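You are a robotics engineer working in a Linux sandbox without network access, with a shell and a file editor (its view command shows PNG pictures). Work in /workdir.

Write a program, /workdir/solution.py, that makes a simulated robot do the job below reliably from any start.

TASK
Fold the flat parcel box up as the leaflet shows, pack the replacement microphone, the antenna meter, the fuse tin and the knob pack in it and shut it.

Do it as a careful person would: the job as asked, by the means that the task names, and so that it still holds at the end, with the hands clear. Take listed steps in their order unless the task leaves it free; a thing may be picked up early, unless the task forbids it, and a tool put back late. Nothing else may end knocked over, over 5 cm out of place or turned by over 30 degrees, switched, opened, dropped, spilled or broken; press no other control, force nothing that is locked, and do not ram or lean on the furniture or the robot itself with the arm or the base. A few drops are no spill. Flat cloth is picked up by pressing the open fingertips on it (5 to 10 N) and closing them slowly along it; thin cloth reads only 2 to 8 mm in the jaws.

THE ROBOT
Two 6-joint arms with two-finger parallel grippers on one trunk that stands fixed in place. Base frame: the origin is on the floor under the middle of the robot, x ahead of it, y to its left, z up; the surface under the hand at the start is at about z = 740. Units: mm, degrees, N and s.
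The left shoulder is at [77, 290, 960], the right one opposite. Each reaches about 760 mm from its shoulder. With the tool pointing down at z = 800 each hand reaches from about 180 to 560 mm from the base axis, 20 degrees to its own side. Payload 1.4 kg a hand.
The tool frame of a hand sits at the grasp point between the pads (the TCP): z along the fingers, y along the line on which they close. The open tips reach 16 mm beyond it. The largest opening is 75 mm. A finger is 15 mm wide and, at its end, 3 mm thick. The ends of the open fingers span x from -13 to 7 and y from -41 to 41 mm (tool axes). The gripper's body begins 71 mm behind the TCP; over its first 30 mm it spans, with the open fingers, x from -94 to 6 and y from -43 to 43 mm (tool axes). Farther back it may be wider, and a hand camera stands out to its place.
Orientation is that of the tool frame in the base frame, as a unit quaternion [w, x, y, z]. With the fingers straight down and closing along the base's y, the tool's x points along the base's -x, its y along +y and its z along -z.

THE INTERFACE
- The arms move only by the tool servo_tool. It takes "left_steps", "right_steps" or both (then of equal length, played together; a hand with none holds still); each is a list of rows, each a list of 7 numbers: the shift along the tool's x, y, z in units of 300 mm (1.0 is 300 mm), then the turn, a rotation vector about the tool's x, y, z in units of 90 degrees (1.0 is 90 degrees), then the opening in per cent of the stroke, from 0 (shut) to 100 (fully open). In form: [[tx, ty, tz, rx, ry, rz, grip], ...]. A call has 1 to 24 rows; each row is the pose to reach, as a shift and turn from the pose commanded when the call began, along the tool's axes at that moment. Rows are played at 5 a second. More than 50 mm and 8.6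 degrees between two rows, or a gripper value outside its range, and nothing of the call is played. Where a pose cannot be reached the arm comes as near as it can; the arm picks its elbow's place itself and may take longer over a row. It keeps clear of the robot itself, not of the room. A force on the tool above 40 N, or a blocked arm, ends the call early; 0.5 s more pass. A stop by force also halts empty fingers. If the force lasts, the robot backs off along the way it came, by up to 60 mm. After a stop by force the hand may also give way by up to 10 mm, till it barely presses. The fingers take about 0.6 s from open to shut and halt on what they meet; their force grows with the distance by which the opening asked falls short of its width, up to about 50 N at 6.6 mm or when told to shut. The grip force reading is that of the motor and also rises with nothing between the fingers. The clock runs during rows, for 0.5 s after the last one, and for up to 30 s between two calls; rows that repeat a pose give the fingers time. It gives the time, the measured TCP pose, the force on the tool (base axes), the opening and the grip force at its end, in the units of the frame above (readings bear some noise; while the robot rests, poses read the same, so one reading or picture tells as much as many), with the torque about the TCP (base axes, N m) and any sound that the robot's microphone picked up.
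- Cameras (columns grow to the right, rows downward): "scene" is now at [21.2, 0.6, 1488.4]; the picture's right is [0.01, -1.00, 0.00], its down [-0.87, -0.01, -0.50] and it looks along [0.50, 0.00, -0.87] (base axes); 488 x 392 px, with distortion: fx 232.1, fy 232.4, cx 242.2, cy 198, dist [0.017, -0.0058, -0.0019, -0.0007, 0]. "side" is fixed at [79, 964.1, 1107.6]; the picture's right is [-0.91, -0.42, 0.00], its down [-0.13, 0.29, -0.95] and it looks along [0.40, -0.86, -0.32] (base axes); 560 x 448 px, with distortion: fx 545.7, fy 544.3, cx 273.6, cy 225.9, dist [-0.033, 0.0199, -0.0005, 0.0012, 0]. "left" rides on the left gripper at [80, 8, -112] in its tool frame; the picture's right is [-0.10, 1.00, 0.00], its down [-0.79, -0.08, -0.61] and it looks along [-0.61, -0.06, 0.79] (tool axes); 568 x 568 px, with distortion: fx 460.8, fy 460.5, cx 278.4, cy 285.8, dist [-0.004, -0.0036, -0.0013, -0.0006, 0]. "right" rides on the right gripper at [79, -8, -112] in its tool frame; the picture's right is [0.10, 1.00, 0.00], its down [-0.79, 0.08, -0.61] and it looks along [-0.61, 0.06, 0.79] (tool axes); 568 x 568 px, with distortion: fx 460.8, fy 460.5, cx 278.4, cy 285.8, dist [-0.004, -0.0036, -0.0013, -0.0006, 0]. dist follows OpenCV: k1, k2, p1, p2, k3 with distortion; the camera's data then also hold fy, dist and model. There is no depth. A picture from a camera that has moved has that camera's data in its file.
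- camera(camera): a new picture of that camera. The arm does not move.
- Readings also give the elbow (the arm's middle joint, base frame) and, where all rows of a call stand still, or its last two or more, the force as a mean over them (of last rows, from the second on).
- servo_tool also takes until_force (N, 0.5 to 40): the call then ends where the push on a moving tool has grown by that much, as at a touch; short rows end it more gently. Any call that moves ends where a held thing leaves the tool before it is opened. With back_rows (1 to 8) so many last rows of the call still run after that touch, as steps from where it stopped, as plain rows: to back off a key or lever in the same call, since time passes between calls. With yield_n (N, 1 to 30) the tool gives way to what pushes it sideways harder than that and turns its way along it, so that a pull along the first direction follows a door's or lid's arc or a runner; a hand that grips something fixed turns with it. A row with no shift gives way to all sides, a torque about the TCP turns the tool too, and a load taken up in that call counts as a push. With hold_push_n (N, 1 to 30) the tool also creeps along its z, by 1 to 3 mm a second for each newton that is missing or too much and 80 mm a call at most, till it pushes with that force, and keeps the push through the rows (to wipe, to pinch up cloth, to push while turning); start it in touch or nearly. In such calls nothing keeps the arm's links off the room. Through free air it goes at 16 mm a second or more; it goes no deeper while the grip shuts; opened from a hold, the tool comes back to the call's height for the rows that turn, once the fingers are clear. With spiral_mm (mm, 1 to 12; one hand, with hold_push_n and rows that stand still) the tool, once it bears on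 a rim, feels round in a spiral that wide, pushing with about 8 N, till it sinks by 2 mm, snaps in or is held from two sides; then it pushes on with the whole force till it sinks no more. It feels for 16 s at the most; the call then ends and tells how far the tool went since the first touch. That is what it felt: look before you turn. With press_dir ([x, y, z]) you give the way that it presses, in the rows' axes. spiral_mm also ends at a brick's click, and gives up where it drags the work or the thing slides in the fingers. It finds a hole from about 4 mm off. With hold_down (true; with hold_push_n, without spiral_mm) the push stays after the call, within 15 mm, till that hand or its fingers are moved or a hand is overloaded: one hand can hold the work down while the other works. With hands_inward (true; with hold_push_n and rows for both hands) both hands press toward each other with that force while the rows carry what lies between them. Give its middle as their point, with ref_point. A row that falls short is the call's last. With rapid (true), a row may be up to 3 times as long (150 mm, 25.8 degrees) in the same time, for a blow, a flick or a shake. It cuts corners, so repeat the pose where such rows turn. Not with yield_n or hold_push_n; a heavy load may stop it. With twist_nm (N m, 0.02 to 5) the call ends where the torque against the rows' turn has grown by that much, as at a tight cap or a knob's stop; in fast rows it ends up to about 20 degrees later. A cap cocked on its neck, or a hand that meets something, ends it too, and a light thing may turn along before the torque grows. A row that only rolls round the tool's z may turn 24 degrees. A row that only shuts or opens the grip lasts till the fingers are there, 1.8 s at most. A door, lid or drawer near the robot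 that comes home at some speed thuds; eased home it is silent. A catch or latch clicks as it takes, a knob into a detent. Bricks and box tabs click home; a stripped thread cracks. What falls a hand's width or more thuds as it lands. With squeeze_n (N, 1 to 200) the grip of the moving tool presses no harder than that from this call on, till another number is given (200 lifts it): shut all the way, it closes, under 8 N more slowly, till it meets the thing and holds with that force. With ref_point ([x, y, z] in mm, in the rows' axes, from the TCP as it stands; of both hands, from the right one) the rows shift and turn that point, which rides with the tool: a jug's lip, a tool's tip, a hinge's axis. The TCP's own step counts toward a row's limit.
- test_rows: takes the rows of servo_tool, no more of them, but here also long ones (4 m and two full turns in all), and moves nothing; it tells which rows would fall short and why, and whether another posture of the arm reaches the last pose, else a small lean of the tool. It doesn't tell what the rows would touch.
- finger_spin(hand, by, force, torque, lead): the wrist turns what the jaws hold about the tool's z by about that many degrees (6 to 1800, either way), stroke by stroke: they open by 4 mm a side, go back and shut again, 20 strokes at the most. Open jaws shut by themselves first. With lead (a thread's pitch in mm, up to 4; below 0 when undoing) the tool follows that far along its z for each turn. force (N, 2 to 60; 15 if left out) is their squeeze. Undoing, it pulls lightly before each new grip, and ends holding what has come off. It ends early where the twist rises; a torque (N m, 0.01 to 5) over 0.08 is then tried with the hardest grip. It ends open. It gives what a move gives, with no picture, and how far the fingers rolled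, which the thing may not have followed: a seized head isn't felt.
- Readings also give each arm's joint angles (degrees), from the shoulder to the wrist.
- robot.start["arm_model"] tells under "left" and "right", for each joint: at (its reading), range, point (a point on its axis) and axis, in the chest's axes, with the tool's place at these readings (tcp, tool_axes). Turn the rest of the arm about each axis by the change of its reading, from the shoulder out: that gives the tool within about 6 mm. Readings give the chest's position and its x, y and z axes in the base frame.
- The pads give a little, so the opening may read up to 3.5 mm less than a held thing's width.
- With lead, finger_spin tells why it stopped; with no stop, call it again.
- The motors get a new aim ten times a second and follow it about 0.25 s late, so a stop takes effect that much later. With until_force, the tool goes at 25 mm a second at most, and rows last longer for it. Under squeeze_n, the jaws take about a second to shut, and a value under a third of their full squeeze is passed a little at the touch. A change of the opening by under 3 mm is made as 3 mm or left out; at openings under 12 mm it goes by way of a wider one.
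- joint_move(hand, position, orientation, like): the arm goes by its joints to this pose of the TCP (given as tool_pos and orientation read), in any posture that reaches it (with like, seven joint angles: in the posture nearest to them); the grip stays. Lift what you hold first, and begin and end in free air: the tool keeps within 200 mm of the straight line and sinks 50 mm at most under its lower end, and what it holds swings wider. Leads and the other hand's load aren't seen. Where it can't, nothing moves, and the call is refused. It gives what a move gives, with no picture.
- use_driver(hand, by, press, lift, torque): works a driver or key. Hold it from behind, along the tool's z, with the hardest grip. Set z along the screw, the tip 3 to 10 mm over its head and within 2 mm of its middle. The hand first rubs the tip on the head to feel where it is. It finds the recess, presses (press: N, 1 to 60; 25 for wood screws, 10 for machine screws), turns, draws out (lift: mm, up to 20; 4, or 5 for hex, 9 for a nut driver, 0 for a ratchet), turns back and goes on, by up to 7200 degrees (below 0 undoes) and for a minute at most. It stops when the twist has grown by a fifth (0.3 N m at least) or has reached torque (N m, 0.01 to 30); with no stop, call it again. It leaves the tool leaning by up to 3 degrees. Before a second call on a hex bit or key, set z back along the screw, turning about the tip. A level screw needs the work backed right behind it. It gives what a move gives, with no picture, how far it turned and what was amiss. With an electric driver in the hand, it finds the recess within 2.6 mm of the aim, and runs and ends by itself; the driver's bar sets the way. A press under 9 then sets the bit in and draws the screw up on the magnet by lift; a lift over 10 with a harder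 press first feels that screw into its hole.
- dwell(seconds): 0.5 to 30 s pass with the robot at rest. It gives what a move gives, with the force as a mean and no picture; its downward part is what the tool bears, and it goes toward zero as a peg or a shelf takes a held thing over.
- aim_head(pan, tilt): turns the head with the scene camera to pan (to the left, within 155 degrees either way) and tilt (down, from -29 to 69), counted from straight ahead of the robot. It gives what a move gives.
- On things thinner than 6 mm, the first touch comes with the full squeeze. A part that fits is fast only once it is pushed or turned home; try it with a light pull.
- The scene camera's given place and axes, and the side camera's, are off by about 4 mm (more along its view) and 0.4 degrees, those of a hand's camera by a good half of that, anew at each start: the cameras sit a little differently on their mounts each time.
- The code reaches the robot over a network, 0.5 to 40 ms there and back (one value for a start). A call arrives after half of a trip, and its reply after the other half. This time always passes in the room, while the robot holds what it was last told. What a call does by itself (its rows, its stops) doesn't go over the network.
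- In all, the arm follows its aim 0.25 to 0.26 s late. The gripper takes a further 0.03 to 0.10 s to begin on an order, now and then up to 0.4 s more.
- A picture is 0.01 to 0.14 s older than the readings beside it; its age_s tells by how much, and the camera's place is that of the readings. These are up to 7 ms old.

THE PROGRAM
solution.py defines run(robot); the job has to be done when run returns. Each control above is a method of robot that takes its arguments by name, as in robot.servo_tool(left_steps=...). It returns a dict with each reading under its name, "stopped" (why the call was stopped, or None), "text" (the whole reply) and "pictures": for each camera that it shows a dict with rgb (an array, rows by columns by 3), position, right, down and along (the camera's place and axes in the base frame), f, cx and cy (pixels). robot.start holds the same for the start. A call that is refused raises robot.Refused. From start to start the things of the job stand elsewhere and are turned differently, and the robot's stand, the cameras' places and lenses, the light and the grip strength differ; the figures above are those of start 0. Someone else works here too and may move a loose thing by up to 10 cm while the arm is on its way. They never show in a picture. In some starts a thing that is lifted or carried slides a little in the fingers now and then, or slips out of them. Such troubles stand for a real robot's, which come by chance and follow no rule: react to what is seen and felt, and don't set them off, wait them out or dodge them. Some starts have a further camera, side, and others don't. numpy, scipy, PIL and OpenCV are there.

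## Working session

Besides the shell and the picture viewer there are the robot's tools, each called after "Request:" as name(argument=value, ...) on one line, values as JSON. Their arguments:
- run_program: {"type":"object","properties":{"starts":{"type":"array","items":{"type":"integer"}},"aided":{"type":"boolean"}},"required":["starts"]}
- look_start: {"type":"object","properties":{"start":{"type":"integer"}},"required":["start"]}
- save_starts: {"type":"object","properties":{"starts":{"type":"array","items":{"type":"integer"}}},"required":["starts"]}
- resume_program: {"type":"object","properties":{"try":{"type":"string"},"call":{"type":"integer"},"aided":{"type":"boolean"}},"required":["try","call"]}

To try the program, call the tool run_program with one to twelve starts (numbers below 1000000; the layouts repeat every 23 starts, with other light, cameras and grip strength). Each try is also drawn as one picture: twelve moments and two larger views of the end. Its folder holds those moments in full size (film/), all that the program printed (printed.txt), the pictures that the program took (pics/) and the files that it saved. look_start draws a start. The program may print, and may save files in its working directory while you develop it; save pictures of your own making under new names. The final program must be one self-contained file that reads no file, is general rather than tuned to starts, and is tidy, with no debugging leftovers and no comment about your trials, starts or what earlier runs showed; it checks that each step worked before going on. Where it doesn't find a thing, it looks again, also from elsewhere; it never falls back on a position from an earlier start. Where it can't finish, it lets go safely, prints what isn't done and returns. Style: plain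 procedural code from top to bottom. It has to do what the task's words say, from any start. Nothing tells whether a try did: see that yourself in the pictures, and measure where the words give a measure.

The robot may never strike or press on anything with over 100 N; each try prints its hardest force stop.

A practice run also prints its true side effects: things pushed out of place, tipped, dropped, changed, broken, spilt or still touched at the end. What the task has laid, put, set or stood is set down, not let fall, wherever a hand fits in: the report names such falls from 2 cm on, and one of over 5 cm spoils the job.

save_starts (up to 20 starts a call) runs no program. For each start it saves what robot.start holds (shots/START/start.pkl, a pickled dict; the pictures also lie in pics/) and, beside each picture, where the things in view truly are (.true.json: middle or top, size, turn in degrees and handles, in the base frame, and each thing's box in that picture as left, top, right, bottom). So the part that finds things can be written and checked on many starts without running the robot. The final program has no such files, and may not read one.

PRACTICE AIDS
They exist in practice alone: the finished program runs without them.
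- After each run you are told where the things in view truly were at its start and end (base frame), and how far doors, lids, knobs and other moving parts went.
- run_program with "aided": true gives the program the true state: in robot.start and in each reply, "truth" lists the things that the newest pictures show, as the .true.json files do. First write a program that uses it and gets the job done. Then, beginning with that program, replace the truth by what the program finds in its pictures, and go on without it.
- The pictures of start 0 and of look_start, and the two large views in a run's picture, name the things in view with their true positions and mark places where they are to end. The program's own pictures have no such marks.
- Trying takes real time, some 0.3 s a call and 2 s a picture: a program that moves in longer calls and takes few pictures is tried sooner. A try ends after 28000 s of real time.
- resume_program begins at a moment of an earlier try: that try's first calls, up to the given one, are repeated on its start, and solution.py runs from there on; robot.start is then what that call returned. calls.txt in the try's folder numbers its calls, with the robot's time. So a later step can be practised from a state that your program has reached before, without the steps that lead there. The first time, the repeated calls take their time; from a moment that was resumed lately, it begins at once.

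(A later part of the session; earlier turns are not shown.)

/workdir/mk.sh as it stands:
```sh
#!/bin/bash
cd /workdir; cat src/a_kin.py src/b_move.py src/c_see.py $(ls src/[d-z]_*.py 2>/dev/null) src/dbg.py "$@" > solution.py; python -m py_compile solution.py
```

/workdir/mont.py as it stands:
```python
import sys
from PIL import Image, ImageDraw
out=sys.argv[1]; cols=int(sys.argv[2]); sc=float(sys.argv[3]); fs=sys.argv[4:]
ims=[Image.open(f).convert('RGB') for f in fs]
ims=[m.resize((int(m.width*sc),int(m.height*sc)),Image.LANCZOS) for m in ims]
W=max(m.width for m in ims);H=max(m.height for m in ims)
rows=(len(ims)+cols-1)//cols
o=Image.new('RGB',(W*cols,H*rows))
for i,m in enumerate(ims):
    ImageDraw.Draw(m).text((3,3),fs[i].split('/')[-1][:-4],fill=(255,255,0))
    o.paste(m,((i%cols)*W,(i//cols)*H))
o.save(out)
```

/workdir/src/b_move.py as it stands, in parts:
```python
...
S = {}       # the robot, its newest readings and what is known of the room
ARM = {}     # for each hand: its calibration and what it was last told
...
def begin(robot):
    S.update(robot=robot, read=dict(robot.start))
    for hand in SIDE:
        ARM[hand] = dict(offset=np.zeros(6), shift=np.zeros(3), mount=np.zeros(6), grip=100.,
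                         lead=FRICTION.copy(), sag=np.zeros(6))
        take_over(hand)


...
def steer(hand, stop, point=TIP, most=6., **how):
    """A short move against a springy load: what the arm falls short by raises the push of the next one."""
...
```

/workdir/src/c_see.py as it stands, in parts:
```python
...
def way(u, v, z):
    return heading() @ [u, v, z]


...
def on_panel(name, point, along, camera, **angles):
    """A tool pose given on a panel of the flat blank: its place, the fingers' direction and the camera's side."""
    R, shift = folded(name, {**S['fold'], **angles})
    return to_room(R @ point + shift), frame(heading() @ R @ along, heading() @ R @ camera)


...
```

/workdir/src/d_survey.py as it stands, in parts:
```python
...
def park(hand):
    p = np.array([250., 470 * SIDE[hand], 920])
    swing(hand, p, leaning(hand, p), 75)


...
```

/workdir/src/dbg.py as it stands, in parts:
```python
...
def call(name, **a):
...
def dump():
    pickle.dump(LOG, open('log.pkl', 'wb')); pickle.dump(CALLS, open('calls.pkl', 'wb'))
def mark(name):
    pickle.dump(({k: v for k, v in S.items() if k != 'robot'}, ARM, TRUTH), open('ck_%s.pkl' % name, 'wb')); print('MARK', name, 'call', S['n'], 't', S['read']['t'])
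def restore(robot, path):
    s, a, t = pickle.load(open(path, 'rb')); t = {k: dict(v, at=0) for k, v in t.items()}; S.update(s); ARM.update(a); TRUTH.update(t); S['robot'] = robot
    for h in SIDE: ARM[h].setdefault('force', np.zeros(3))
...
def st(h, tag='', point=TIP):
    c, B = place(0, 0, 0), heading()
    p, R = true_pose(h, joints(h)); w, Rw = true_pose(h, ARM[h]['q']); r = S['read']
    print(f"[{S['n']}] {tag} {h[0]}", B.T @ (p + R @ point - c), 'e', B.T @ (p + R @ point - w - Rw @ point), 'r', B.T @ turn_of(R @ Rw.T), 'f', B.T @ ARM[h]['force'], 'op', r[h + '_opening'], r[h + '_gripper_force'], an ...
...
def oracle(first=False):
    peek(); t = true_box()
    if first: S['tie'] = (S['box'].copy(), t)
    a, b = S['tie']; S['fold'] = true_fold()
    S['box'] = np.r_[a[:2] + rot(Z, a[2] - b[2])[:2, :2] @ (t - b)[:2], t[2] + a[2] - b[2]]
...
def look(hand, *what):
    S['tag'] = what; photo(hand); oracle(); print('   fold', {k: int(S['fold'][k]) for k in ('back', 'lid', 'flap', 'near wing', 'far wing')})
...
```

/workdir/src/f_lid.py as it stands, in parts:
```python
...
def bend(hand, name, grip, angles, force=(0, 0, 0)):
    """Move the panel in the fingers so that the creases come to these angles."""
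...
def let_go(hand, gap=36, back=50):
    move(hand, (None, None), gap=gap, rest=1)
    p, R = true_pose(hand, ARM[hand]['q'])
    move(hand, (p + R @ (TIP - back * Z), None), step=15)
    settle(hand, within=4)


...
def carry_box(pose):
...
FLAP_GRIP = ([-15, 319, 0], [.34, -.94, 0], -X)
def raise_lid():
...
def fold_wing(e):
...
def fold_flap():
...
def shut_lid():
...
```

```bash
cd /workdir && cat src/e_fold.py src/f_lid.py src/dbg.py dev/x15.py
```

```text
# ---------------------------------------------------------------- folding

def reachable(hand, p, R, point=TIP, room=2.):
    """Whether the arm reaches this pose with its hand clear of the robot's stand."""
    at = p - R @ point
    hull = HULL @ R.T + at
    return solve(hand, at, R)[1] > room and ((hull[:, 0] > 175) | (hull[:, 2] > 905)).all()


def fingertip(R, toward, gap):
    """The tool point at the end of that finger which lies toward a direction."""
    return TIP + np.sign(R[:, 1] @ toward) * Y * gap / 2


def rise(hand, by=60., gap=None):
    move(hand, (where(hand) + by * Z, None), gap=gap)


def tilted(camera, toward=X, degrees=0.):
    """Tool axes with the camera on one side and the hand leaning over toward a level direction."""
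    return rot(np.cross(Z, toward), degrees) @ frame(-Z, camera)


def touch_down(hand, p, press, point=TIP):
    """Lower a tool point slowly onto a surface at about p and press on it. Gives the place where it rests."""
    move(hand, (p + 5 * Z, None), point=point, step=3)
    move(hand, (p - 3 * Z, None), point=point, step=1.5, force=(0, 0, -press / 3))
    p = np.r_[p[:2], where(hand, point)[2]]
    move(hand, (p, None), point=point, force=(0, 0, -press), rows=5)
    return p


def hold_down(hand, p, R, gap=75, press=20):
    """Pin the card to the table with the fingertips."""
    go_over(hand, p + 90 * Z, R, gap, 85)
    move(hand, (p + 14 * Z, R))
    settle(hand, within=2)
    touch_down(hand, p + 3 * Z, press)


def lift_edge(hand, crease, out, length, camera, now, goal=44, back=0, squeeze=8, press=12, inset=5, slide=2):
    """Press one fingertip beside a crease, close the other on the panel's edge and roll the hand inward."""
    rolled = lambda roll: rot(np.cross(out, Z), roll) @ tilted(camera, camera, back)
    inner = lambda gap: fingertip(rolled(0), -out, gap)
    width = length * np.cos(np.radians(now)) + 1.5 * np.sin(np.radians(now))
    gap = min(75., width + 13)
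    foot = crease - inset * out + 3 * Z
    go_over(hand, foot + 85 * Z + out * gap / 2, rolled(-2.5), gap, 85)
    move(hand, (foot + 25 * Z, None), point=inner(gap))
    move(hand, (foot + 10 * Z, rolled(-2.5)), point=inner(gap), step=15)
    settle(hand, inner(gap))
    photo(hand)
    foot = touch_down(hand, foot, press, inner(gap))
    st(hand, 'press', inner(gap))
    hold = dict(force=(0, 0, -press))
    foot = foot + slide * out
    rows = []
    for g in np.linspace(gap, width + inset - 3, max(2, int((gap - width - inset + 3) / 3.2) + 1))[1:]:
        rows += plan(hand, [(foot, None)], point=inner(g), gap=g, rows=2, **hold)
    play({hand: rows}, squeeze_n=200)
    move(hand, (None, None), point=inner(g), gap=0, squeeze=squeeze, rest=2, **hold)
    gap = opening(hand)
    st(hand, 'sq', inner(gap))
    most = max([roll for roll in range(10, goal + 1) if reachable(hand, foot, rolled(roll), inner(gap))])
    move(hand, (foot, rolled(most)), point=inner(gap), angle=2.5, rest=10, **hold)
    st(hand, 'roll %d' % most, inner(opening(hand)))
    gap = opening(hand)
    move(hand, (foot, rolled(max(0, .62 * most - .38 * now - 7))), point=inner(gap), angle=5, **hold)
    st(hand, 'back', inner(gap))
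    move(hand, (foot + 3 * Z, None), point=inner(75), gap=75, rest=2)
    move(hand, (foot + 8 * Z - 3 * out, rolled(0)), (foot + (now + most * .7 + 20) * Z - 3 * out, None), point=inner(75))
    st(hand, 'clear')


def side_pose(e, v, angle, up=22.):
    """The tool's pose with its fingers along a side wall that stands at this angle."""
    a = np.radians(angle)
    return place(e * (96.5 + up * np.cos(a)), v, 1.5 + up * np.sin(a)), tilted(way(0, -1, 0), way(e, 0, 0), 90 - angle)


def stand_side(hand, e, v, now, lean, pose=None):
    """Take a side wall by its faces, slide the blank to a new pose by it, and fold it well past upright."""
    out = way(e, 0, 0)
    p, R = side_pose(e, v, 90 - lean)
    aside = 43 * np.sin(np.radians(90 - lean - now)) / np.cos(np.radians(lean)) * out
    go_over(hand, p + aside - 45 * R[:, 2], R, 50, 40)
    move(hand, (p + aside, R), step=12)
    settle(hand, within=2)
    st(hand, 'around')
    move(hand, (None, None), gap=0, squeeze=25, rest=4)
    st(hand, 'gripped')
    S['box'] = S['box'] + [*aside[:2], 0]
    move(hand, side_pose(e, v, 90), angle=4)
    st(hand, 'upright')
    if pose is not None:
        before, stops = S['box'].copy(), []
        for share in np.linspace(0, 1, 7)[1:]:
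            S['box'] = before + (np.array(pose) - before) * share
            stops.append(side_pose(e, v, 90))
        move(hand, *stops, step=12, angle=3)
        st(hand, 'carried')
    most = max(angle for angle in range(90, 142) if reachable(hand, *side_pose(e, v, angle), room=0))
    move(hand, *[side_pose(e, v, angle) for angle in np.linspace(90, most, 6)[1:]], angle=4, rest=1)
    st(hand, 'over %d' % most)
    call('dwell', seconds=6)
    st(hand, 'waited')
    move(hand, *[side_pose(e, v, angle) for angle in np.linspace(most, .62 * most - 5, 6)[1:]], angle=5)
    settle(hand, within=2)
    st(hand, 'back')
    move(hand, (None, None), gap=40, rest=1)
    move(hand, side_pose(e, v, .62 * most - 5, 85))
    st(hand, 'rest')


def raise_side(e, pose=None):
    hand, v = 'left', 20
    for _ in range(5):
        now = tang('left side' if e < 0 else 'right side')
        lean = max(a for a in range(-10, 26) if a == -10 or all(
            reachable(hand, p + 20 * way(e, 0, 0), R) for p, R in (side_pose(e, v, 90 - a), side_pose(e, v, 90 - a, 67))))
        print('now', now, 'lean', lean)
        if now > 20 and now + lean > 42:
            break
        lift_edge(hand, place(96.5 * e, v, 0), way(e, 0, 0), 61, way(0, -1, 0), now)
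        oracle()
    stand_side(hand, e, v, now, min(lean, 90 - now), pose)
    oracle()


def sweep_side(e, now, v=20, most=150):
    """With the blank held down, draw a side wall up and over with the pad of the outer finger."""
    hand, out = 'left', way(e, 0, 0)
    R = tilted(way(0, -1, 0), way(0, 1, 0), 12)
    pad = fingertip(R, out, 75)
    drop = np.clip(61 * np.sin(np.radians(now)) - 4, 0, 18)

    def tip(angle, wide=0.):
        c, s = np.cos(np.radians(angle)), np.sin(np.radians(angle))
        if angle < 90:
            return place(e * (96.5 + 61 * c + 1.5 * s + wide), v, max(4., 61 * s - drop)), R
        return place(e * (96.5 + (61 - drop) * c + 1.5 * s + wide), v, (61 - drop) * s - 1.5 * c + 1.5), R

    go_over(hand, tip(now, 9)[0] + R @ (TIP - pad) + (95 - tip(now)[0][2] + TABLE) * Z, R, 75, 85)
    photo(hand)
    move(hand, tip(now, 9), point=pad, step=15)
    settle(hand, pad, 2)
    st(hand, 'behind', pad)
    def normal(angle):
        slope = np.radians(np.interp(angle, (45, 90, 180), (90, 90, 180)))
        return way(-e * np.sin(slope), 0, np.cos(slope))

    rows = plan(hand, [tip(now)], pad, step=3, force=3.5 * normal(now), rest=2)
    for angle in np.arange(most, now, -5)[::-1]:
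        rows += plan(hand, [tip(angle)], pad, force=3.3 * normal(angle))
    play({hand: rows})
    for force in np.arange(4.5, 12, 1.2):
        u, _, z = heading().T @ (where(hand, pad) - place(96.5 * e, v, 1.5))
        angle = np.degrees(np.arctan2(z, e * u)) + 2
        st(hand, 'over %.1f' % angle, pad)
        if angle > most - 1.5:
            break
        move(hand, (None, None), point=pad, force=force * normal(most), rest=1)
    call('dwell', seconds=6)
    st(hand, 'waited', pad)
    move(hand, *[tip(angle) for angle in np.linspace(most, 80, 11)[1:]], tip(80, 8), point=pad)
    move(hand, (tip(80, 8)[0] + 50 * Z, R), point=pad)
    photo(hand)
    st(hand, 'rest', pad)


def ear_pose(e, w, angle, side=87, up=44, out=38):
    """The tool's pose with an ear between its fingers."""
    s, a = np.radians([side, angle])
    crease = way(e * np.cos(s), 0, np.sin(s))
    along = way(0, w, 0) * np.cos(a) + way(-e * np.sin(s), 0, np.cos(s)) * np.sin(a)
    return place(e * 96.5, w * 75.8, 1.5) + up * crease + out * along, frame(-crease, e * along)


def fold_ear(e, w, side, now=0, most=153, wait=4):
    hand = 'left'
    p, R = ear_pose(e, w, now)
    p = ear_pose(e, w, now, side, 50)[0] - 6 * Z
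    go_over(hand, p + 50 * Z, R, 44, 85)
    photo(hand)
    move(hand, (p, R), step=12)
    settle(hand, within=2)
    st(hand, 'around')
    move(hand, (None, None), gap=0, squeeze=20, rest=4)
    st(hand, 'gripped')
    move(hand, *[ear_pose(e, w, angle) for angle in np.linspace(now, most, 22)])
    call('dwell', seconds=wait)
    st(hand, 'waited')
    move(hand, *[ear_pose(e, w, angle) for angle in np.linspace(most, .62 * most - 6, 9)[1:]])
    move(hand, (None, None), gap=30, rest=1)
    rise(hand, 45)
    photo(hand)
    st(hand, 'rest')


def hold_at(u, v, azimuth=0, lean=36):
    toward = rot(Z, azimuth) @ way(0, -1, 0)
    hold_down('right', place(u, v, 0), tilted(toward, toward, lean), 0)
    st('right', 'hold')


def front_pose(v, z, lean, u=-10):
    return place(u, v, z), rot(way(0, 1, 0), -15) @ tilted(way(-1, 0, 0), way(0, -1, 0), lean)


def roll_front():
    """Lift the front wall by the inner wall's edge and roll the inner wall over it till the tabs click."""
    hand, inward = 'right', way(0, 1, 0)
    inner = lambda gap: fingertip(front_pose(0, 0, 0)[1], inward, gap)
    go_over(hand, *front_pose(-216, 60, 28), 0, 50)
    photo(hand)
    move(hand, front_pose(-216, 9, 28), step=12)
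    settle(hand, within=1.5)
    move(hand, front_pose(-214, 2, 28), step=3)
    st(hand, 'behind')
    move(hand, front_pose(-205, 2, 28), step=3, force=2 * inward, rest=1)
    st(hand, 'touch')
    for v, z in (-202, 6), (-198, 14), (-192, 28), (-178, 50):
        move(hand, front_pose(v, z, 28), step=3, force=way(0, 1.8, .3))
    for v, z in (-150, 76), (-118, 93), (-85, 100), (-65, 100):
        steer(hand, front_pose(v, z, 28), step=6)

    def on_inner(angle, d=40.):
        a, b = np.radians([min(angle - 10, 90), angle])
        return (-79 + 6.5 * np.sin(a) + d * np.sin(b) - 1.5 * np.cos(b),
                62.7 + 6.5 * np.cos(a) + d * np.cos(b) + 1.5 * np.sin(b))

    for angle, d, lean, gap in ((46, 40, 28, 0), (46, 40, 28, 22), (46, 40, 28, 44), (50, 40, 28, 66), (62, 40, 28, 66), (75, 42, 26, 66),
                                (90, 44, 24, 62), (105, 45, 20, 56), (120, 46, 15, 51), (135, 48, 10, 44), (150, 50, 5, 36), (158, 51, 2, 30)):
        steer(hand, front_pose(*on_inner(angle, d), lean), point=inner(gap), gap=gap, step=5, angle=3, squeeze=200)
        if angle > 80: st(hand, 'down %d' % angle, inner(gap))
    mark('straddle')
    for squeeze in (12, 24, 36, 200):
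        move(hand, front_pose(-72, 14, 0), gap=0, squeeze=squeeze, step=5, rest=6, force=(0, 0, -2))
        st(hand, 'squeezed')
        print(S['read']['text'][-200:])
        if opening(hand) < 13:
            break
    move(hand, (None, None), gap=34, rest=2)
    move(hand, front_pose(-78, 70, 6), front_pose(-90, 100, 20))
    photo(hand)
    st(hand, 'rest')


# ---------------------------------------------------------------- the lid

def take(hand, name, grip, gap=50, squeeze=22, **angles):
    """Take a panel by its faces."""
    p, R = on_panel(name, *grip, **angles)
    travel(hand, p - 60 * R[:, 2], R, gap)
    settle(hand, within=3)
    look(hand, name)
    p, R = on_panel(name, *grip, **angles)
    move(hand, (p - 45 * R[:, 2], R), (p, R), step=12)
    settle(hand, within=2)
    move(hand, (None, None), gap=0, squeeze=squeeze, rest=4)
    S['fold'].update(angles)
    st(hand, 'took ' + name)


def bend(hand, name, grip, angles, force=(0, 0, 0)):
    """Move the panel in the fingers so that the creases come to these angles."""
    start = {key: S['fold'][key] for key in angles}
    count = int(max(abs(angles[key] - start[key]) for key in angles) / 5) + 1
    stops = [on_panel(name, *grip, **{key: start[key] + (angles[key] - start[key]) * i / count for key in angles})
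             for i in range(1, count + 1)]
    move(hand, *stops, step=14, force=force)
    S['fold'].update(angles)


def let_go(hand, gap=36, back=50):
    move(hand, (None, None), gap=gap, rest=1)
    p, R = true_pose(hand, ARM[hand]['q'])
    move(hand, (p + R @ (TIP - back * Z), None), step=15)
    settle(hand, within=4)


def wall_pose(z=42.):
    return front_pose(-75.8, z, 0)


def hold_wall():
    """Hold the box by its double front wall and press it onto the table."""
    hand = 'right'
    travel(hand, *wall_pose(95), 45)
    settle(hand, within=3)
    look(hand, 'front')
    move(hand, wall_pose(75), wall_pose(), step=12)
    settle(hand, within=2)
    move(hand, (None, None), gap=0, squeeze=40, rest=4)
    st(hand, 'wall held')


def carry_box(pose):
    before, stops = S['box'].copy(), []
    move('right', wall_pose(), rows=3)
    for share in np.linspace(0, 1, 9)[1:]:
        S['box'] = before + (np.array(pose) - before) * share
        stops.append(wall_pose())
    move('right', *stops, step=12, angle=3)
    settle('right', within=2)
    move('right', (None, None), force=(0, 0, -12), rows=5)
    oracle()
    st('right', 'carried')


FLAP_GRIP = ([-15, 319, 0], [.34, -.94, 0], -X)


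def raise_lid():
    hand = 'left'
    for _ in range(4):
        if S['fold']['flap'] > 19:
            break
        lift_edge(hand, place(-10, 288.3, 0), way(0, 1, 0), 53, way(-1, 0, 0), S['fold']['flap'], goal=44, back=12)
        oracle()
    take(hand, 'flap', FLAP_GRIP, 46, flap=46)
    bend(hand, 'flap', FLAP_GRIP, dict(back=20, flap=35, lid=3))
    for back, lid, flap in (45, 6, 22), (70, 9, 10), (90, 14, 0):
        bend(hand, 'flap', FLAP_GRIP, dict(back=back, flap=flap, lid=lid), 2 * way(0, np.cos(np.radians(back)), np.sin(np.radians(back))))
    move(hand, (None, None), force=way(0, -1.2, 2), rest=2)
    call('dwell', seconds=4)
    look(hand)
    S['fold'].update(back=90, lid=14, flap=0)
    bend(hand, 'flap', FLAP_GRIP, dict(back=50, lid=47, flap=10))
    call('dwell', seconds=4)
    st(hand, 'lid set')
    bend(hand, 'flap', FLAP_GRIP, dict(back=45, lid=21, flap=15))
    let_go(hand)
    look(hand, 'lid')
    st(hand, 'rest')


def fold_wing(e):
    hand, name = 'left', ('near wing' if e < 0 else 'far wing')
    grip = ([e * 133, 247, 0], -Y, -e * X)
    first = min(a for a in range(0, 50, 2) if reachable(hand, *on_panel(name, *grip, **{name: a}), room=4))
    take(hand, name, grip, 66, **{name: first})
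    for angles in {'back': 50, 'lid': 24, name: 80}, {'back': 55, 'lid': 26, name: 130}, {'back': 58, 'lid': 28, name: 156}:
        bend(hand, name, grip, angles)
        st(hand, 'wing')
    call('dwell', seconds=4)
    bend(hand, name, grip, {'back': 45, 'lid': 22, name: 92})
    let_go(hand)
    look(hand, 'lid')
    st(hand, 'rest')


def fold_flap():
    hand = 'left'
    take(hand, 'flap', FLAP_GRIP, 66)
    bend(hand, 'flap', FLAP_GRIP, dict(back=25, flap=96, lid=12))
    st(hand, 'flap')
    call('dwell', seconds=4)
    bend(hand, 'flap', FLAP_GRIP, dict(back=44, lid=21, flap=56))
    let_go(hand)
    look(hand, 'lid')
    st(hand, 'rest')


def lid_pose(back, lid, s=118., aside=0.):
    """The left hand's pose with its closed fingertips on the outside of the lid."""
    aside += max(0., 150 - s) * np.tan(np.radians(max(0., 70 - back - lid)))
    p = on_panel('lid', [15, 140.2 + s, -4 - aside], -Y, -X, back=back, lid=lid)[0]
    return p, rot(way(0, 1, 0), -15) @ tilted(way(-1, 0, 0), way(0, 1, 0), 32)


def shut_lid():
    hand = 'left'
    back, lid = S['fold']['back'], S['fold']['lid']
    p, R = lid_pose(back, lid, aside=25)
    travel(hand, p + way(0, 25, 20), R, 0)
    move(hand, (p, R), lid_pose(back, lid), step=10)
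    for back, lid in (60, 24), (75, 26), (90, 28):
        steer(hand, lid_pose(back, lid), step=10)
    st(hand, 'upright')
    move('right', wall_pose(), rows=3)
    move('right', (None, None), gap=36, rest=1)
    move('right', wall_pose(80), front_pose(-150, 100, 15), step=15)
    move('right', front_pose(-150, 80, 15), gap=0, rest=2)
    for lid, s in (35, 118), (42, 114), (50, 110), (58, 105), (65, 100), (66, 100):
        steer(hand, lid_pose(90, lid, s), step=8)
    look('right', 'flap')
    st(hand, 'ajar')
    mark('ajar')
    for v in -120, -105, -92, -80, -70, -61, -61:
        steer('right', front_pose(v, 80, 15), step=5)
        st('right', 'flap')
    for lid, v in (70, -64), (73, -66), (76, -68):
        play({hand: plan(hand, [lid_pose(90, lid, 100)], step=4, force=ARM[hand]['force']),
              'right': plan('right', [front_pose(v, 79, 15)], force=ARM['right']['force'])})
        st(hand, 'in')
    look('right', 'flap')
    move('right', front_pose(-120, 82, 15), step=8)
    for lid in 80, 85, 90:
        steer(hand, lid_pose(90, lid, 100), step=4)
        st(hand, 'down')
    move(hand, (None, None), force=(0, 0, -8), rows=4)
    call('dwell', seconds=4)
    st(hand, 'pressed')
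    rise(hand, 80)
    look(hand)
    st(hand, 'shut')

# ---- dev helpers
import pickle, os, time, sys
np.set_printoptions(precision=1, suppress=True, linewidth=200)
LOG = []; CALLS = []; TRUTH = {}; SHOWN = {}
START = int(os.getcwd().split('start')[-1].split('_')[0]) if 'start' in os.getcwd() else -1
_call = call
def call(name, **a):
    r = _call(name, **a); S['n'] = S.get('n', 0) + 1
    for t in r.get('truth', []): TRUTH[t['name'].replace('flat parcel box', '').strip() or 'box'] = dict(t, at=S['read']['t'])
    if name == 'servo_tool':
        CALLS.append({h: (ARM[h]['told'], ARM[h]['q'], ARM[h]['way'], joints(h), r[h + '_wrist_force'], r[h + '_moment'], ARM[h]['push']) for h in SIDE})
    extra = [(k, v) for k, v in r.items() if not any(w in k for w in ('tool_pos', 'orientation', 'force', 'moment', 'opening', 'joint', 'elbow', 'chest', 'head', 'truth', 'pictures', 'text', 'stopped', 'taken', 'so far')) and k != 't']
    if extra or r['stopped']: print('  NOTE', S['n'], r['stopped'], extra)
    if name == 'camera':
        c = a['camera']
        if c in r['pictures']: LOG.append(dict(n=S['n'], cam=c, pic=r['pictures'][c], q={h: joints(h) for h in SIDE}, op={h: opening(h) for h in SIDE}, arm=pickle.loads(pickle.dumps(ARM)), truth=dict(TRUTH), tag=S.get('tag'), box=pickle.loads(pickle.dumps(S.get('box'))), fold=dict(S.get('fold', {}))))
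    return r
def dump():
    pickle.dump(LOG, open('log.pkl', 'wb')); pickle.dump(CALLS, open('calls.pkl', 'wb'))
def mark(name):
    pickle.dump(({k: v for k, v in S.items() if k != 'robot'}, ARM, TRUTH), open('ck_%s.pkl' % name, 'wb')); print('MARK', name, 'call', S['n'], 't', S['read']['t'])
def restore(robot, path):
    s, a, t = pickle.load(open(path, 'rb')); t = {k: dict(v, at=0) for k, v in t.items()}; S.update(s); ARM.update(a); TRUTH.update(t); S['robot'] = robot
    for h in SIDE: ARM[h].setdefault('force', np.zeros(3))
def ang():
    s = ' '.join(''.join(w[0] for w in k.split()).upper() + '=%d' % t['now'] + ('' if t['at'] > S['read']['t'] - .45 else '?') for k, t in sorted(TRUTH.items()) if 'now' in t and abs(t['now'] - SHOWN.get(k, 0)) > 1.2)
    for k, t in TRUTH.items():
        if 'now' in t and abs(t['now'] - SHOWN.get(k, 0)) > 1.2: SHOWN[k] = t['now']
    if 'box' in TRUTH:
        t = TRUTH['box']; s += ' box %s %d %d' % (np.round(t['centre']).astype(int).tolist(), t['yaw'], t['tilt'])
    return s
def st(h, tag='', point=TIP):
    c, B = place(0, 0, 0), heading()
    p, R = true_pose(h, joints(h)); w, Rw = true_pose(h, ARM[h]['q']); r = S['read']
    print(f"[{S['n']}] {tag} {h[0]}", B.T @ (p + R @ point - c), 'e', B.T @ (p + R @ point - w - Rw @ point), 'r', B.T @ turn_of(R @ Rw.T), 'f', B.T @ ARM[h]['force'], 'op', r[h + '_opening'], r[h + '_gripper_force'], ang(), 'ROOM %d' % S['room'] if S.get('room', 99) < 40 else ''); S['room'] = 99
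def peek(tag=None):
    S['tag'] = tag
    call('camera', camera='scene')
    try: call('camera', camera='side')
    except Exception: pass
    S['tag'] = None
def true_box():
    P = {'left side': (-96.5, 0), 'right side': (96.5, 0), 'front wall': (0, -79), 'back wall': (0, 79)}
    n = TRUTH['box']['at']
    A = [(0, 0)] + [P[k] for k in P if k in TRUTH and TRUTH[k]['at'] > n - 2]; B = [TRUTH['box']['centre'][:2]] + [TRUTH[k]['pivot'][:2] for k in P if k in TRUTH and TRUTH[k]['at'] > n - 2]
    A = np.array(A, float); B = np.array(B, float)
    return least_squares(lambda x: np.r_[(A @ rot(Z, x[2])[:2, :2].T + x[:2] - B).ravel(), x[2] - TRUTH['box']['yaw']], np.r_[B[0], TRUTH['box']['yaw']]).x
def oracle(first=False):
    peek(); t = true_box()
    if first: S['tie'] = (S['box'].copy(), t)
    a, b = S['tie']; S['fold'] = true_fold()
    S['box'] = np.r_[a[:2] + rot(Z, a[2] - b[2])[:2, :2] @ (t - b)[:2], t[2] + a[2] - b[2]]
NAMES = {'front': 'front wall', 'top': 'wall top', 'inner': 'inner wall', 'back': 'back wall', 'lid': 'lid', 'flap': 'lid flap'}
for _e, _n in (('near', 'left'), ('far', 'right')):
    NAMES.update({_e + ' side': _n + ' side', _e + ' wing': _n + ' lid wing', _e + ' front ear': _n + ' front ear', _e + ' back ear': _n + ' back ear'})
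def true_fold(T=None):
    T = T or TRUTH
    f = {k: T.get(v, {}).get('now', 0.) for k, v in NAMES.items()}
    n = T['box']['at']; fresh = [k for k in ('back', 'lid', 'flap', 'near wing', 'far wing') if NAMES[k] in T and T[NAMES[k]]['at'] > n - 2]
    stale = [k for k in ('back', 'lid') if k not in fresh]
    if stale and fresh:
        pose = np.r_[T['box']['centre'][:2], T['box']['yaw']]; old = np.array([S.get('fold', f)[k] for k in stale])
        def err(x):
            g = {**f, **dict(zip(stale, x))}; out = []
            for k in fresh:
                o = np.array(PANELS[k][3]); R, t = folded(k, g)
                out.append(to_room(R @ np.r_[(o.min(0) + o.max(0)) / 2, 0] + t, pose) - T[NAMES[k]]['centre'])
            return np.r_[np.ravel(out), (x - old) / 15]
        f.update(zip(stale, least_squares(err, old).x))
    return f
def look(hand, *what):
    S['tag'] = what; photo(hand); oracle(); print('   fold', {k: int(S['fold'][k]) for k in ('back', 'lid', 'flap', 'near wing', 'far wing')})
def tang(k): return TRUTH[k]['now']
def run(robot):
    begin(robot); restore(robot, '/workdir/runs/031_start7/ck_carried.pkl')
    try:
        oracle()
        raise_lid()
        mark('raised')
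        travel('left', *lid_pose(45, 22, aside=110))
        carry_box((405, 70, 27))
        fold_wing(-1); fold_wing(1)
        mark('wings')
        fold_flap()
        mark('flap')
        shut_lid()
    finally: dump()
```

```bash
cd /workdir && cat runs/033_start7/printed.txt | tail -40; ls runs/033_start7 runs/033_start7/film runs/033_start7/pics | head -80; ls v | tail -30
```

```text
[501] press l [-12.5 284.7   3.3] e [-2.5  1.4 -0.5] r [0.5 0.2 0.1] f [  0.   0. -12.] op 65.5 0.1 FW=90 IW=99 LBE=81? LFE=89 LS=88 RBE=88? RFE=89 RS=88 WT=80 box [402, 77, 741] 8 0 
[503] sq l [-11.2 288.7   3.7] e [-1.2  1.8  0. ] r [0.1 0.  0.1] f [  0.   0. -12.] op 51.8 8.5  box [402, 77, 741] 8 0 
[505] roll 44 l [-10.6 289.4   5.6] e [-0.6  2.9  0.6] r [ 0.4  0.4 -0.1] f [  0.   0. -12.] op 48.3 6.6 LF=47 box [402, 77, 741] 8 0 
[506] back l [-10.2 290.4   5.1] e [-0.2  5.1  1.4] r [ 1.5 -0.6  0. ] f [  0.   0. -12.] op 48.3 6.2 LF=24 box [402, 77, 741] 8 0 
[508] clear l [ -1.8 320.3  61. ] e [8.2 0.5 6.4] r [ 0.3 -2.1  0.2] f [0. 0. 0.] op 74.9 0.1 LF=21 box [402, 77, 741] 8 0 
   travel left wanted 11 got 11
   fold {'back': 0, 'lid': 0, 'flap': 21, 'near wing': 0, 'far wing': 0}
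[519] took flap l [-13.7 308.8  25.3] e [ 1.3 -0.8  1.5] r [-0.9 -0.1  0.7] f [0. 0. 0.] op 2.4 22.3 LF=44 box [402, 77, 741] 8 0 
   fold {'back': 90, 'lid': 11, 'flap': 3, 'near wing': 0, 'far wing': 0}
[530] lid set l [ -6.3  95.2 238.4] e [ 8.7  3.9 13.7] r [ 1.2 -2.8 -0.8] f [0. 0. 0.] op 2.4 22.9 BW=76 L=8 LF=23 box [400, 77, 741] 9 0 ROOM 10
   fold {'back': 36, 'lid': 1, 'flap': 17, 'near wing': 0, 'far wing': 0}
[539] rest l [-30.5 195.4 257.7] e [0.8 0.5 0.9] r [ 0.3 -0.3 -0.3] f [0. 0. 0.] op 36.4 0.2 BW=36 LBE=84 L=1 LF=17 box [400, 77, 741] 9 0 
MARK raised call 539 t 827.6
   travel left wanted -5 got -5
[547] carried r [-14.7 -75.9  34.6] e [-6.1 -0.9 -7.4] r [-0.1  1.4  0.4] f [  0.   0. -12.] op 8.8 37.3  box [405, 71, 741] 27 0 
Traceback (most recent call last):
  File "solution.py", line 1236, in run
    fold_wing(-1); fold_wing(1)
    ~~~~~~~~~^^^^
  File "solution.py", line 1087, in fold_wing
    first = min(a for a in range(0, 50, 2) if reachable(hand, *on_panel(name, *grip, **{name: a}), room=4))
ValueError: min() iterable argument is empty
runs/033_start7:
calls.pkl
calls.txt
ck_raised.pkl
film
film.png
log.pkl
pics
printed.txt
solution.py

runs/033_start7/film:
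00_757s.png
01_757s.png
02_757s.png
03_785s.png
04_791s.png
05_791s.png
06_813s.png
07_813s.png
08_828s.png
09_837s.png
10_837s.png
11_837s.png

runs/033_start7/pics:
553_side.json
553_side.png
554_scene.json
554_scene.png
555_side.json
555_side.png
561_left.json
561_left.png
572_scene.json
572_scene.png
573_side.json
573_side.png
577_left.json
577_left.png
578_scene.json
578_scene.png
579_side.json
579_side.png
589_left.json
589_left.png
590_scene.json
590_scene.png
591_side.json
591_side.png
600_left.json
600_left.png
601_scene.json
601_scene.png
602_side.json
602_side.png
609_scene.json
609_scene.png
610_side.json
610_side.png
a.png
b.png
mosaic.png
s448.png
```

View /workdir/start0/pics/000_scene.png

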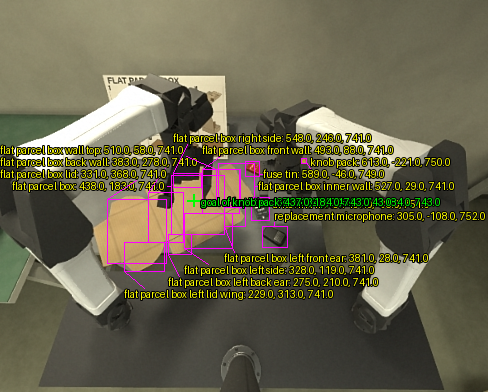

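```bash
cd /workdir && python mont.py v/a.png 3 1 runs/033_start7/pics/610_side.png runs/033_start7/pics/609_scene.png runs/033_start7/pics/600_left.png runs/033_start7/pics/591_side.png runs/033_start7/pics/590_scene.png runs/033_start7/pics/589_left.png
```

```text
(no output)
```

View /workdir/v/a.png

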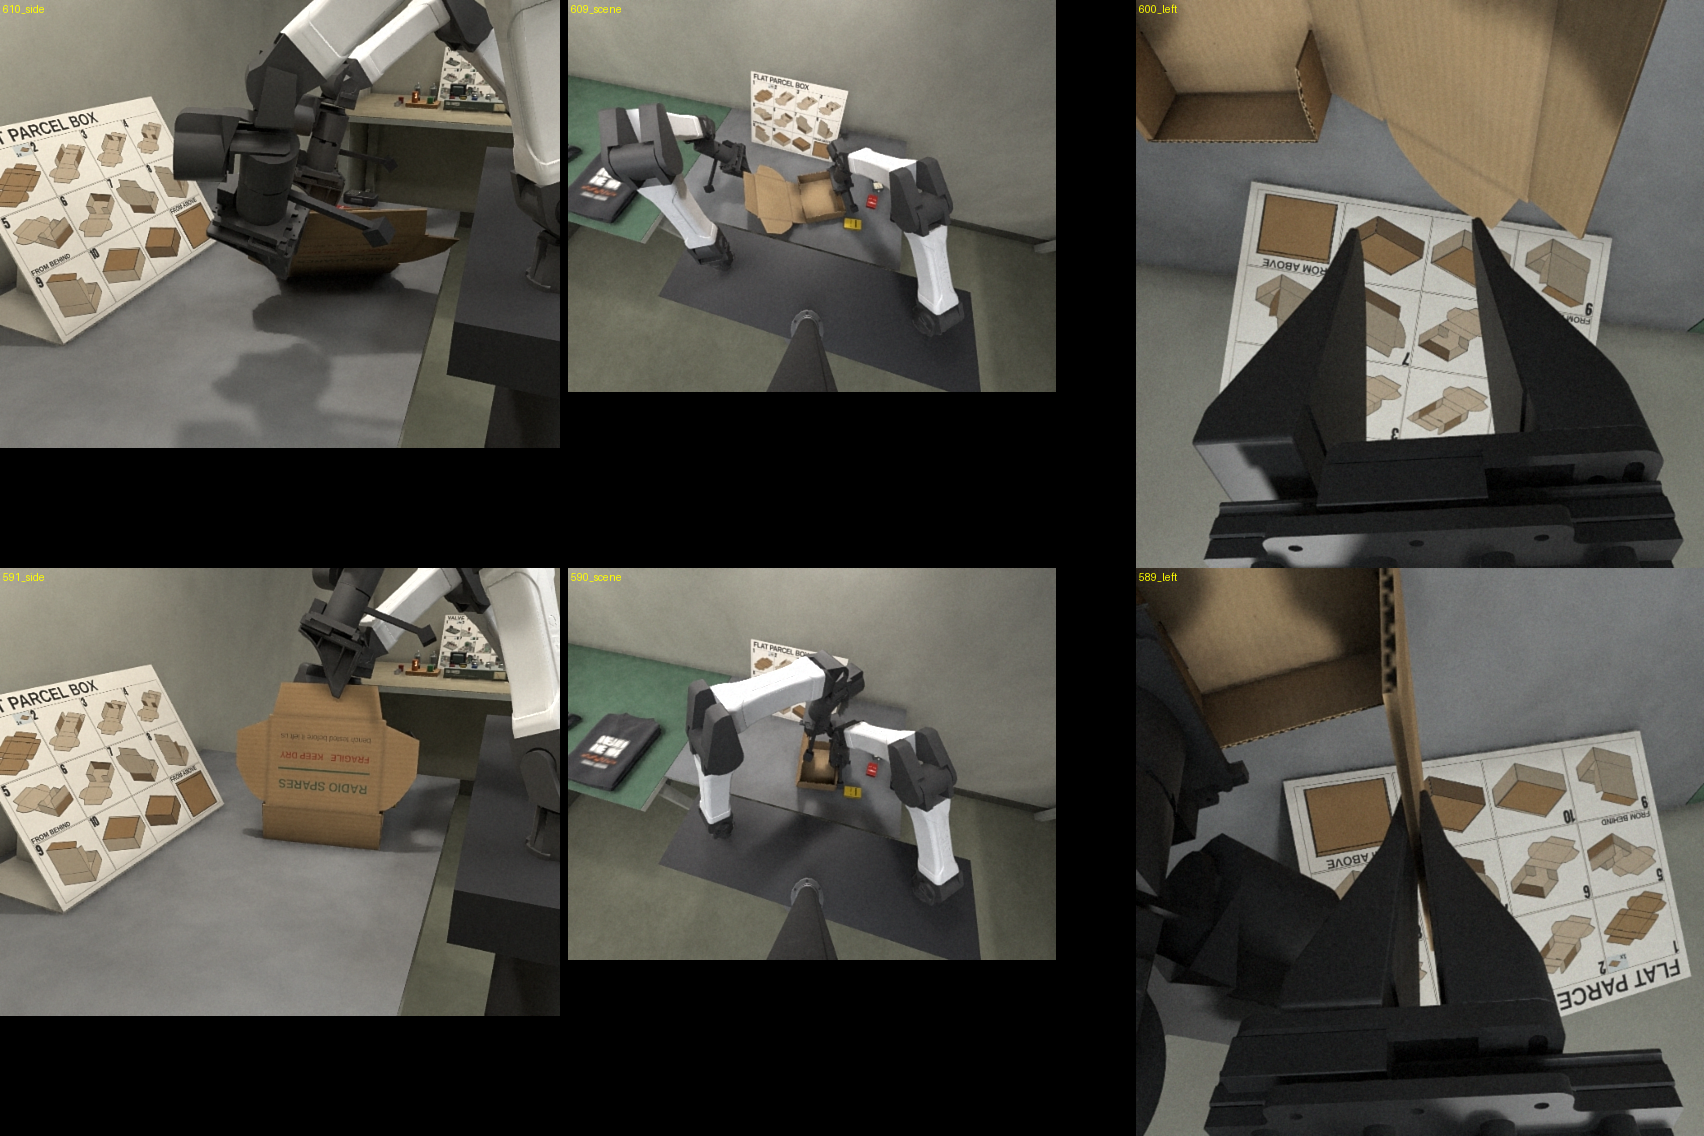

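```bash
cd /workdir && python - <<'E'
import re
s=open('src/f_lid.py').read()
old=s[s.index("    S['fold'].update(back=90, lid=14, flap=0)"):s.index("    let_go(hand)\n    look(hand, 'lid')\n    st(hand, 'rest')\n\n\ndef fold_wing")]
new='''    ARM[hand]['force'] = way(0, -1.2, -6)
    for back, lid, flap in (85, 20, 2), (76, 27, 6), (66, 36, 8), (56, 46, 10), (48, 54, 10), (44, 58, 10), (44, 58, 10):
        S['fold'].update(back=back, lid=lid, flap=flap)
        steer(hand, on_panel('flap', *FLAP_GRIP), most=14, step=5, rows=3)
        st(hand, 'lid')
    call('dwell', seconds=4)
    st(hand, 'lid set')
    bend(hand, 'flap', FLAP_GRIP, dict(back=45, lid=28, flap=15))
'''
s=s.replace(old,new)
open('src/f_lid.py','w').write(s)
E
cat > dev/x15.py <<'E'
def run(robot):
    begin(robot); restore(robot, '/workdir/runs/031_start7/ck_carried.pkl')
    try:
        oracle()
        raise_lid()
        mark('raised')
        park('left')
        carry_box((405, 70, 27))
        fold_wing(-1); fold_wing(1)
        mark('wings')
        fold_flap()
        mark('flap')
        shut_lid()
    finally: dump()
E
./mk.sh dev/x15.py
```

```text
(no output)
```

Request:
resume_program(try="031_start7", call=490, aided=true)

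```text
start 7: the program crashed; ended at 952 s after 132 calls; force stops 0; side effects: pz box front is still touched; pz box inner is still touched; pz box flap is still touched; picture: runs/034_start7/film.png
truly, at the start (base frame, mm): flat parcel box middle [440.0, 136.0, 741.0], turned 7.0 degrees; replacement microphone middle [419.0, -250.0, 752.0], turned -96.0 degrees; flat parcel box inside top [440.0, 138.0, 743.0], turned 7.0 degrees; antenna meter middle [541.0, -155.0, 751.0], turned 112.0 degrees; fuse tin middle [448.0, -146.0, 749.0], turned 87.0 degrees; knob pack middle [325.0, -83.0, 750.0], turned -172.0 degrees; flat parcel box left side middle [314.0, 121.0, 741.0], turned to 0.0 degrees (shut 90.0, open 0.0); flat parcel box left front ear middle [326.0, 17.0, 741.0], turned to -0.0 degrees (shut 90.0, open 0.0); flat parcel box left back ear middle [302.0, 226.0, 741.0], turned to 0.0 degrees (shut 90.0, open 0.0); flat parcel box inner wall middle [461.0, -40.0, 741.0], turned to -0.0 degrees (shut 90.0, open 0.0); flat parcel box front wall middle [453.0, 27.0, 741.0], turned to -0.0 degrees (shut 90.0, open 0.0); flat parcel box back wall middle [427.0, 245.0, 741.0], turned to -0.0 degrees (shut 90.0, open 0.0); flat parcel box wall top middle [457.0, -7.0, 741.0], turned to -0.0 degrees (shut 90.0, open 0.0); flat parcel box left lid wing middle [300.0, 339.0, 741.0], turned to 0.0 degrees (shut 90.0, open 0.0); flat parcel box right side middle [566.0, 151.0, 741.0], turned to -0.0 degrees (shut 90.0, open 0.0); flat parcel box lid middle [415.0, 349.0, 741.0], turned to 0.0 degrees (shut 90.0, open 0.0)
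truly, at the end (base frame, mm): flat parcel box middle [402.0, 69.0, 741.0], turned 28.0 degrees; replacement microphone middle [419.0, -250.0, 752.0], turned -96.0 degrees; flat parcel box inside top [402.0, 71.0, 743.0], turned 28.0 degrees; antenna meter middle [541.0, -155.0, 751.0], turned 112.0 degrees; fuse tin middle [448.0, -146.0, 749.0], turned 87.0 degrees; knob pack middle [325.0, -83.0, 750.0], turned -172.0 degrees; flat parcel box wall top middle [438.0, 2.0, 803.0], turned to 81.4 degrees (shut 90.0, open 0.0); flat parcel box inner wall middle [437.0, 5.0, 773.0], turned to 99.0 degrees (shut 90.0, open 0.0); flat parcel box front wall middle [440.0, -1.0, 772.0], turned to 89.7 degrees (shut 90.0, open 0.0); flat parcel box lid flap middle [316.0, 233.0, 928.0], turned to 47.9 degrees (shut 90.0, open 0.0); flat parcel box left front ear middle [378.0, -29.0, 773.0], turned to 89.6 degrees (shut 90.0, open 0.0); flat parcel box right front ear middle [498.0, 34.0, 773.0], turned to 89.6 degrees (shut 90.0, open 0.0); flat parcel box left side middle [317.0, 24.0, 772.0], turned to 88.7 degrees (shut 90.0, open 0.0); flat parcel box lid middle [325.0, 215.0, 837.0], turned to 37.7 degrees (shut 90.0, open 0.0); flat parcel box left lid wing middle [253.0, 154.0, 850.0], turned to 88.0 degrees (shut 90.0, open 0.0); flat parcel box right side middle [488.0, 115.0, 772.0], turned to 88.8 degrees (shut 90.0, open 0.0)
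truly, parts that move: flat parcel box left side turns from 90 (shut) to 0 (open) degrees: 0 at the start, 0 to 88.9 on the way, 88.7 at the end; flat parcel box left front ear turns from 90 (shut) to 0 (open) degrees: -0 at the start, -0 to 90 on the way, 89.6 at the end; flat parcel box left back ear turns from 90 (shut) to 0 (open) degrees: 0 at the start, 0 to 86.7 on the way, 85.4 at the end; flat parcel box inner wall turns from 90 (shut) to 0 (open) degrees: -0 at the start, -0 to 99.5 on the way, 99 at the end; flat parcel box front wall turns from 90 (shut) to 0 (open) degrees: -0 at the start, -0 to 90.4 on the way, 89.7 at the end; flat parcel box back wall turns from 90 (shut) to 0 (open) degrees: -0 at the start, -0 to 90.4 on the way, 42.6 at the end; flat parcel box wall top turns from 90 (shut) to 0 (open) degrees: -0 at the start, -0 to 81.9 on the way, 81.4 at the end; flat parcel box left lid wing turns from 90 (shut) to 0 (open) degrees: 0 at the start, 0 to 152.4 on the way, 88 at the end
op 2.4 23.4 LLW=126 box [404, 70, 742] 27 0 
[573] wing l [-51.4 103.8 158.8] e [ 2.2  1.7 -2.3] r [-0.3 -0.5 -3. ] f [0. 0. 0.] op 2.8 25.1 LBE=86 LLW=151 LF=-18 box [403, 70, 742] 28 0 
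   fold {'back': 40, 'lid': 25, 'flap': -3, 'near wing': 88, 'far wing': 0}
[582] rest l [-87.  147.  204.6] e [ 0.1  0.9 -0.7] r [ 0.4 -0.1  0.1] f [0. 0. 0.] op 36.4 0.1 LBE=85 LLW=88 L=25 LF=-3 box [403, 70, 741] 28 0 
   fold {'back': 42, 'lid': 22, 'flap': -3, 'near wing': 88, 'far wing': 0}
[593] took far wing l [131.9 168.9 138. ] e [-1.1  1.  -2.4] r [0.6 0.6 0.2] f [0. 0. 0.] op 2.4 23.5  box [403, 70, 741] 28 0 
[594] wing l [103.  112.7 157.3] e [ 4.3  4.2 -5. ] r [ 1.2 -0.1  1.3] f [0. 0. 0.] op 2.4 23.0 L=31 RLW=78 box [403, 70, 742] 28 0 
[595] wing l [ 71.6 100.6 158.8] e [ 6.8  1.2 -3.3] r [ 0.5 -0.5  1.2] f [0. 0. 0.] op 2.8 24.3 RLW=129 box [403, 70, 741] 28 0 
[596] wing l [ 61.8 107.6 158.9] e [ 8.2  5.5 -2.2] r [ 0.9 -1.1  2.2] f [0. 0. 0.] op 2.4 23.1 L=33 LF=-20 RLW=153 box [402, 70, 742] 28 0 
   fold {'back': 43, 'lid': 26, 'flap': -3, 'near wing': 88, 'far wing': 89}
[606] rest l [ 92.  145.1 206.3] e [0.3 0.3 1. ] r [ 0.3 -0.2 -0.2] f [0. 0. 0.] op 36.4 0.1 L=26 LF=-3 RLW=89 box [402, 70, 741] 28 0 
MARK wings call 606 t 922.5
   fold {'back': 41, 'lid': 28, 'flap': -3, 'near wing': 88, 'far wing': 89}
[618] took flap l [-13.3 186.4 208.8] e [ 1.7  0.  -1.1] r [0.2 0.2 0.6] f [0. 0. 0.] op 2.4 22.8  box [402, 69, 742] 28 0 
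[619] flap l [-16.  228.  137.8] e [-1.  -3.8 -1.2] r [-1.4 -0.  -0.6] f [0. 0. 0.] op 2.4 22.5 L=37 LF=85 box [402, 69, 741] 28 0 
Traceback (most recent call last):
  File "solution.py", line 1241, in run
    fold_flap()
    ~~~~~~~~~^^
  File "solution.py", line 1109, in fold_flap
    let_go(hand)
    ~~~~~~^^^^^^
  File "solution.py", line 1024, in let_go
    move(hand, (p + R @ (TIP - back * Z), None), step=15)
    ~~~~^^^^^^^^^^^^^^^^^^^^^^^^^^^^^^^^^^^^^^^^^^^^^^^^^
  File "solution.py", line 244, in move
    return play({hand: plan(hand, stops, **how)}, **({'squeeze_n': squeeze} if squeeze else {}))
                       ~~~~^^^^^^^^^^^^^^^^^^^^
  File "solution.py", line 196, in plan
    raise GiveUp('a pose is out of the %s arm\'s reach' % hand)
<run_path>.GiveUp: a pose is out of the left arm's reach
```

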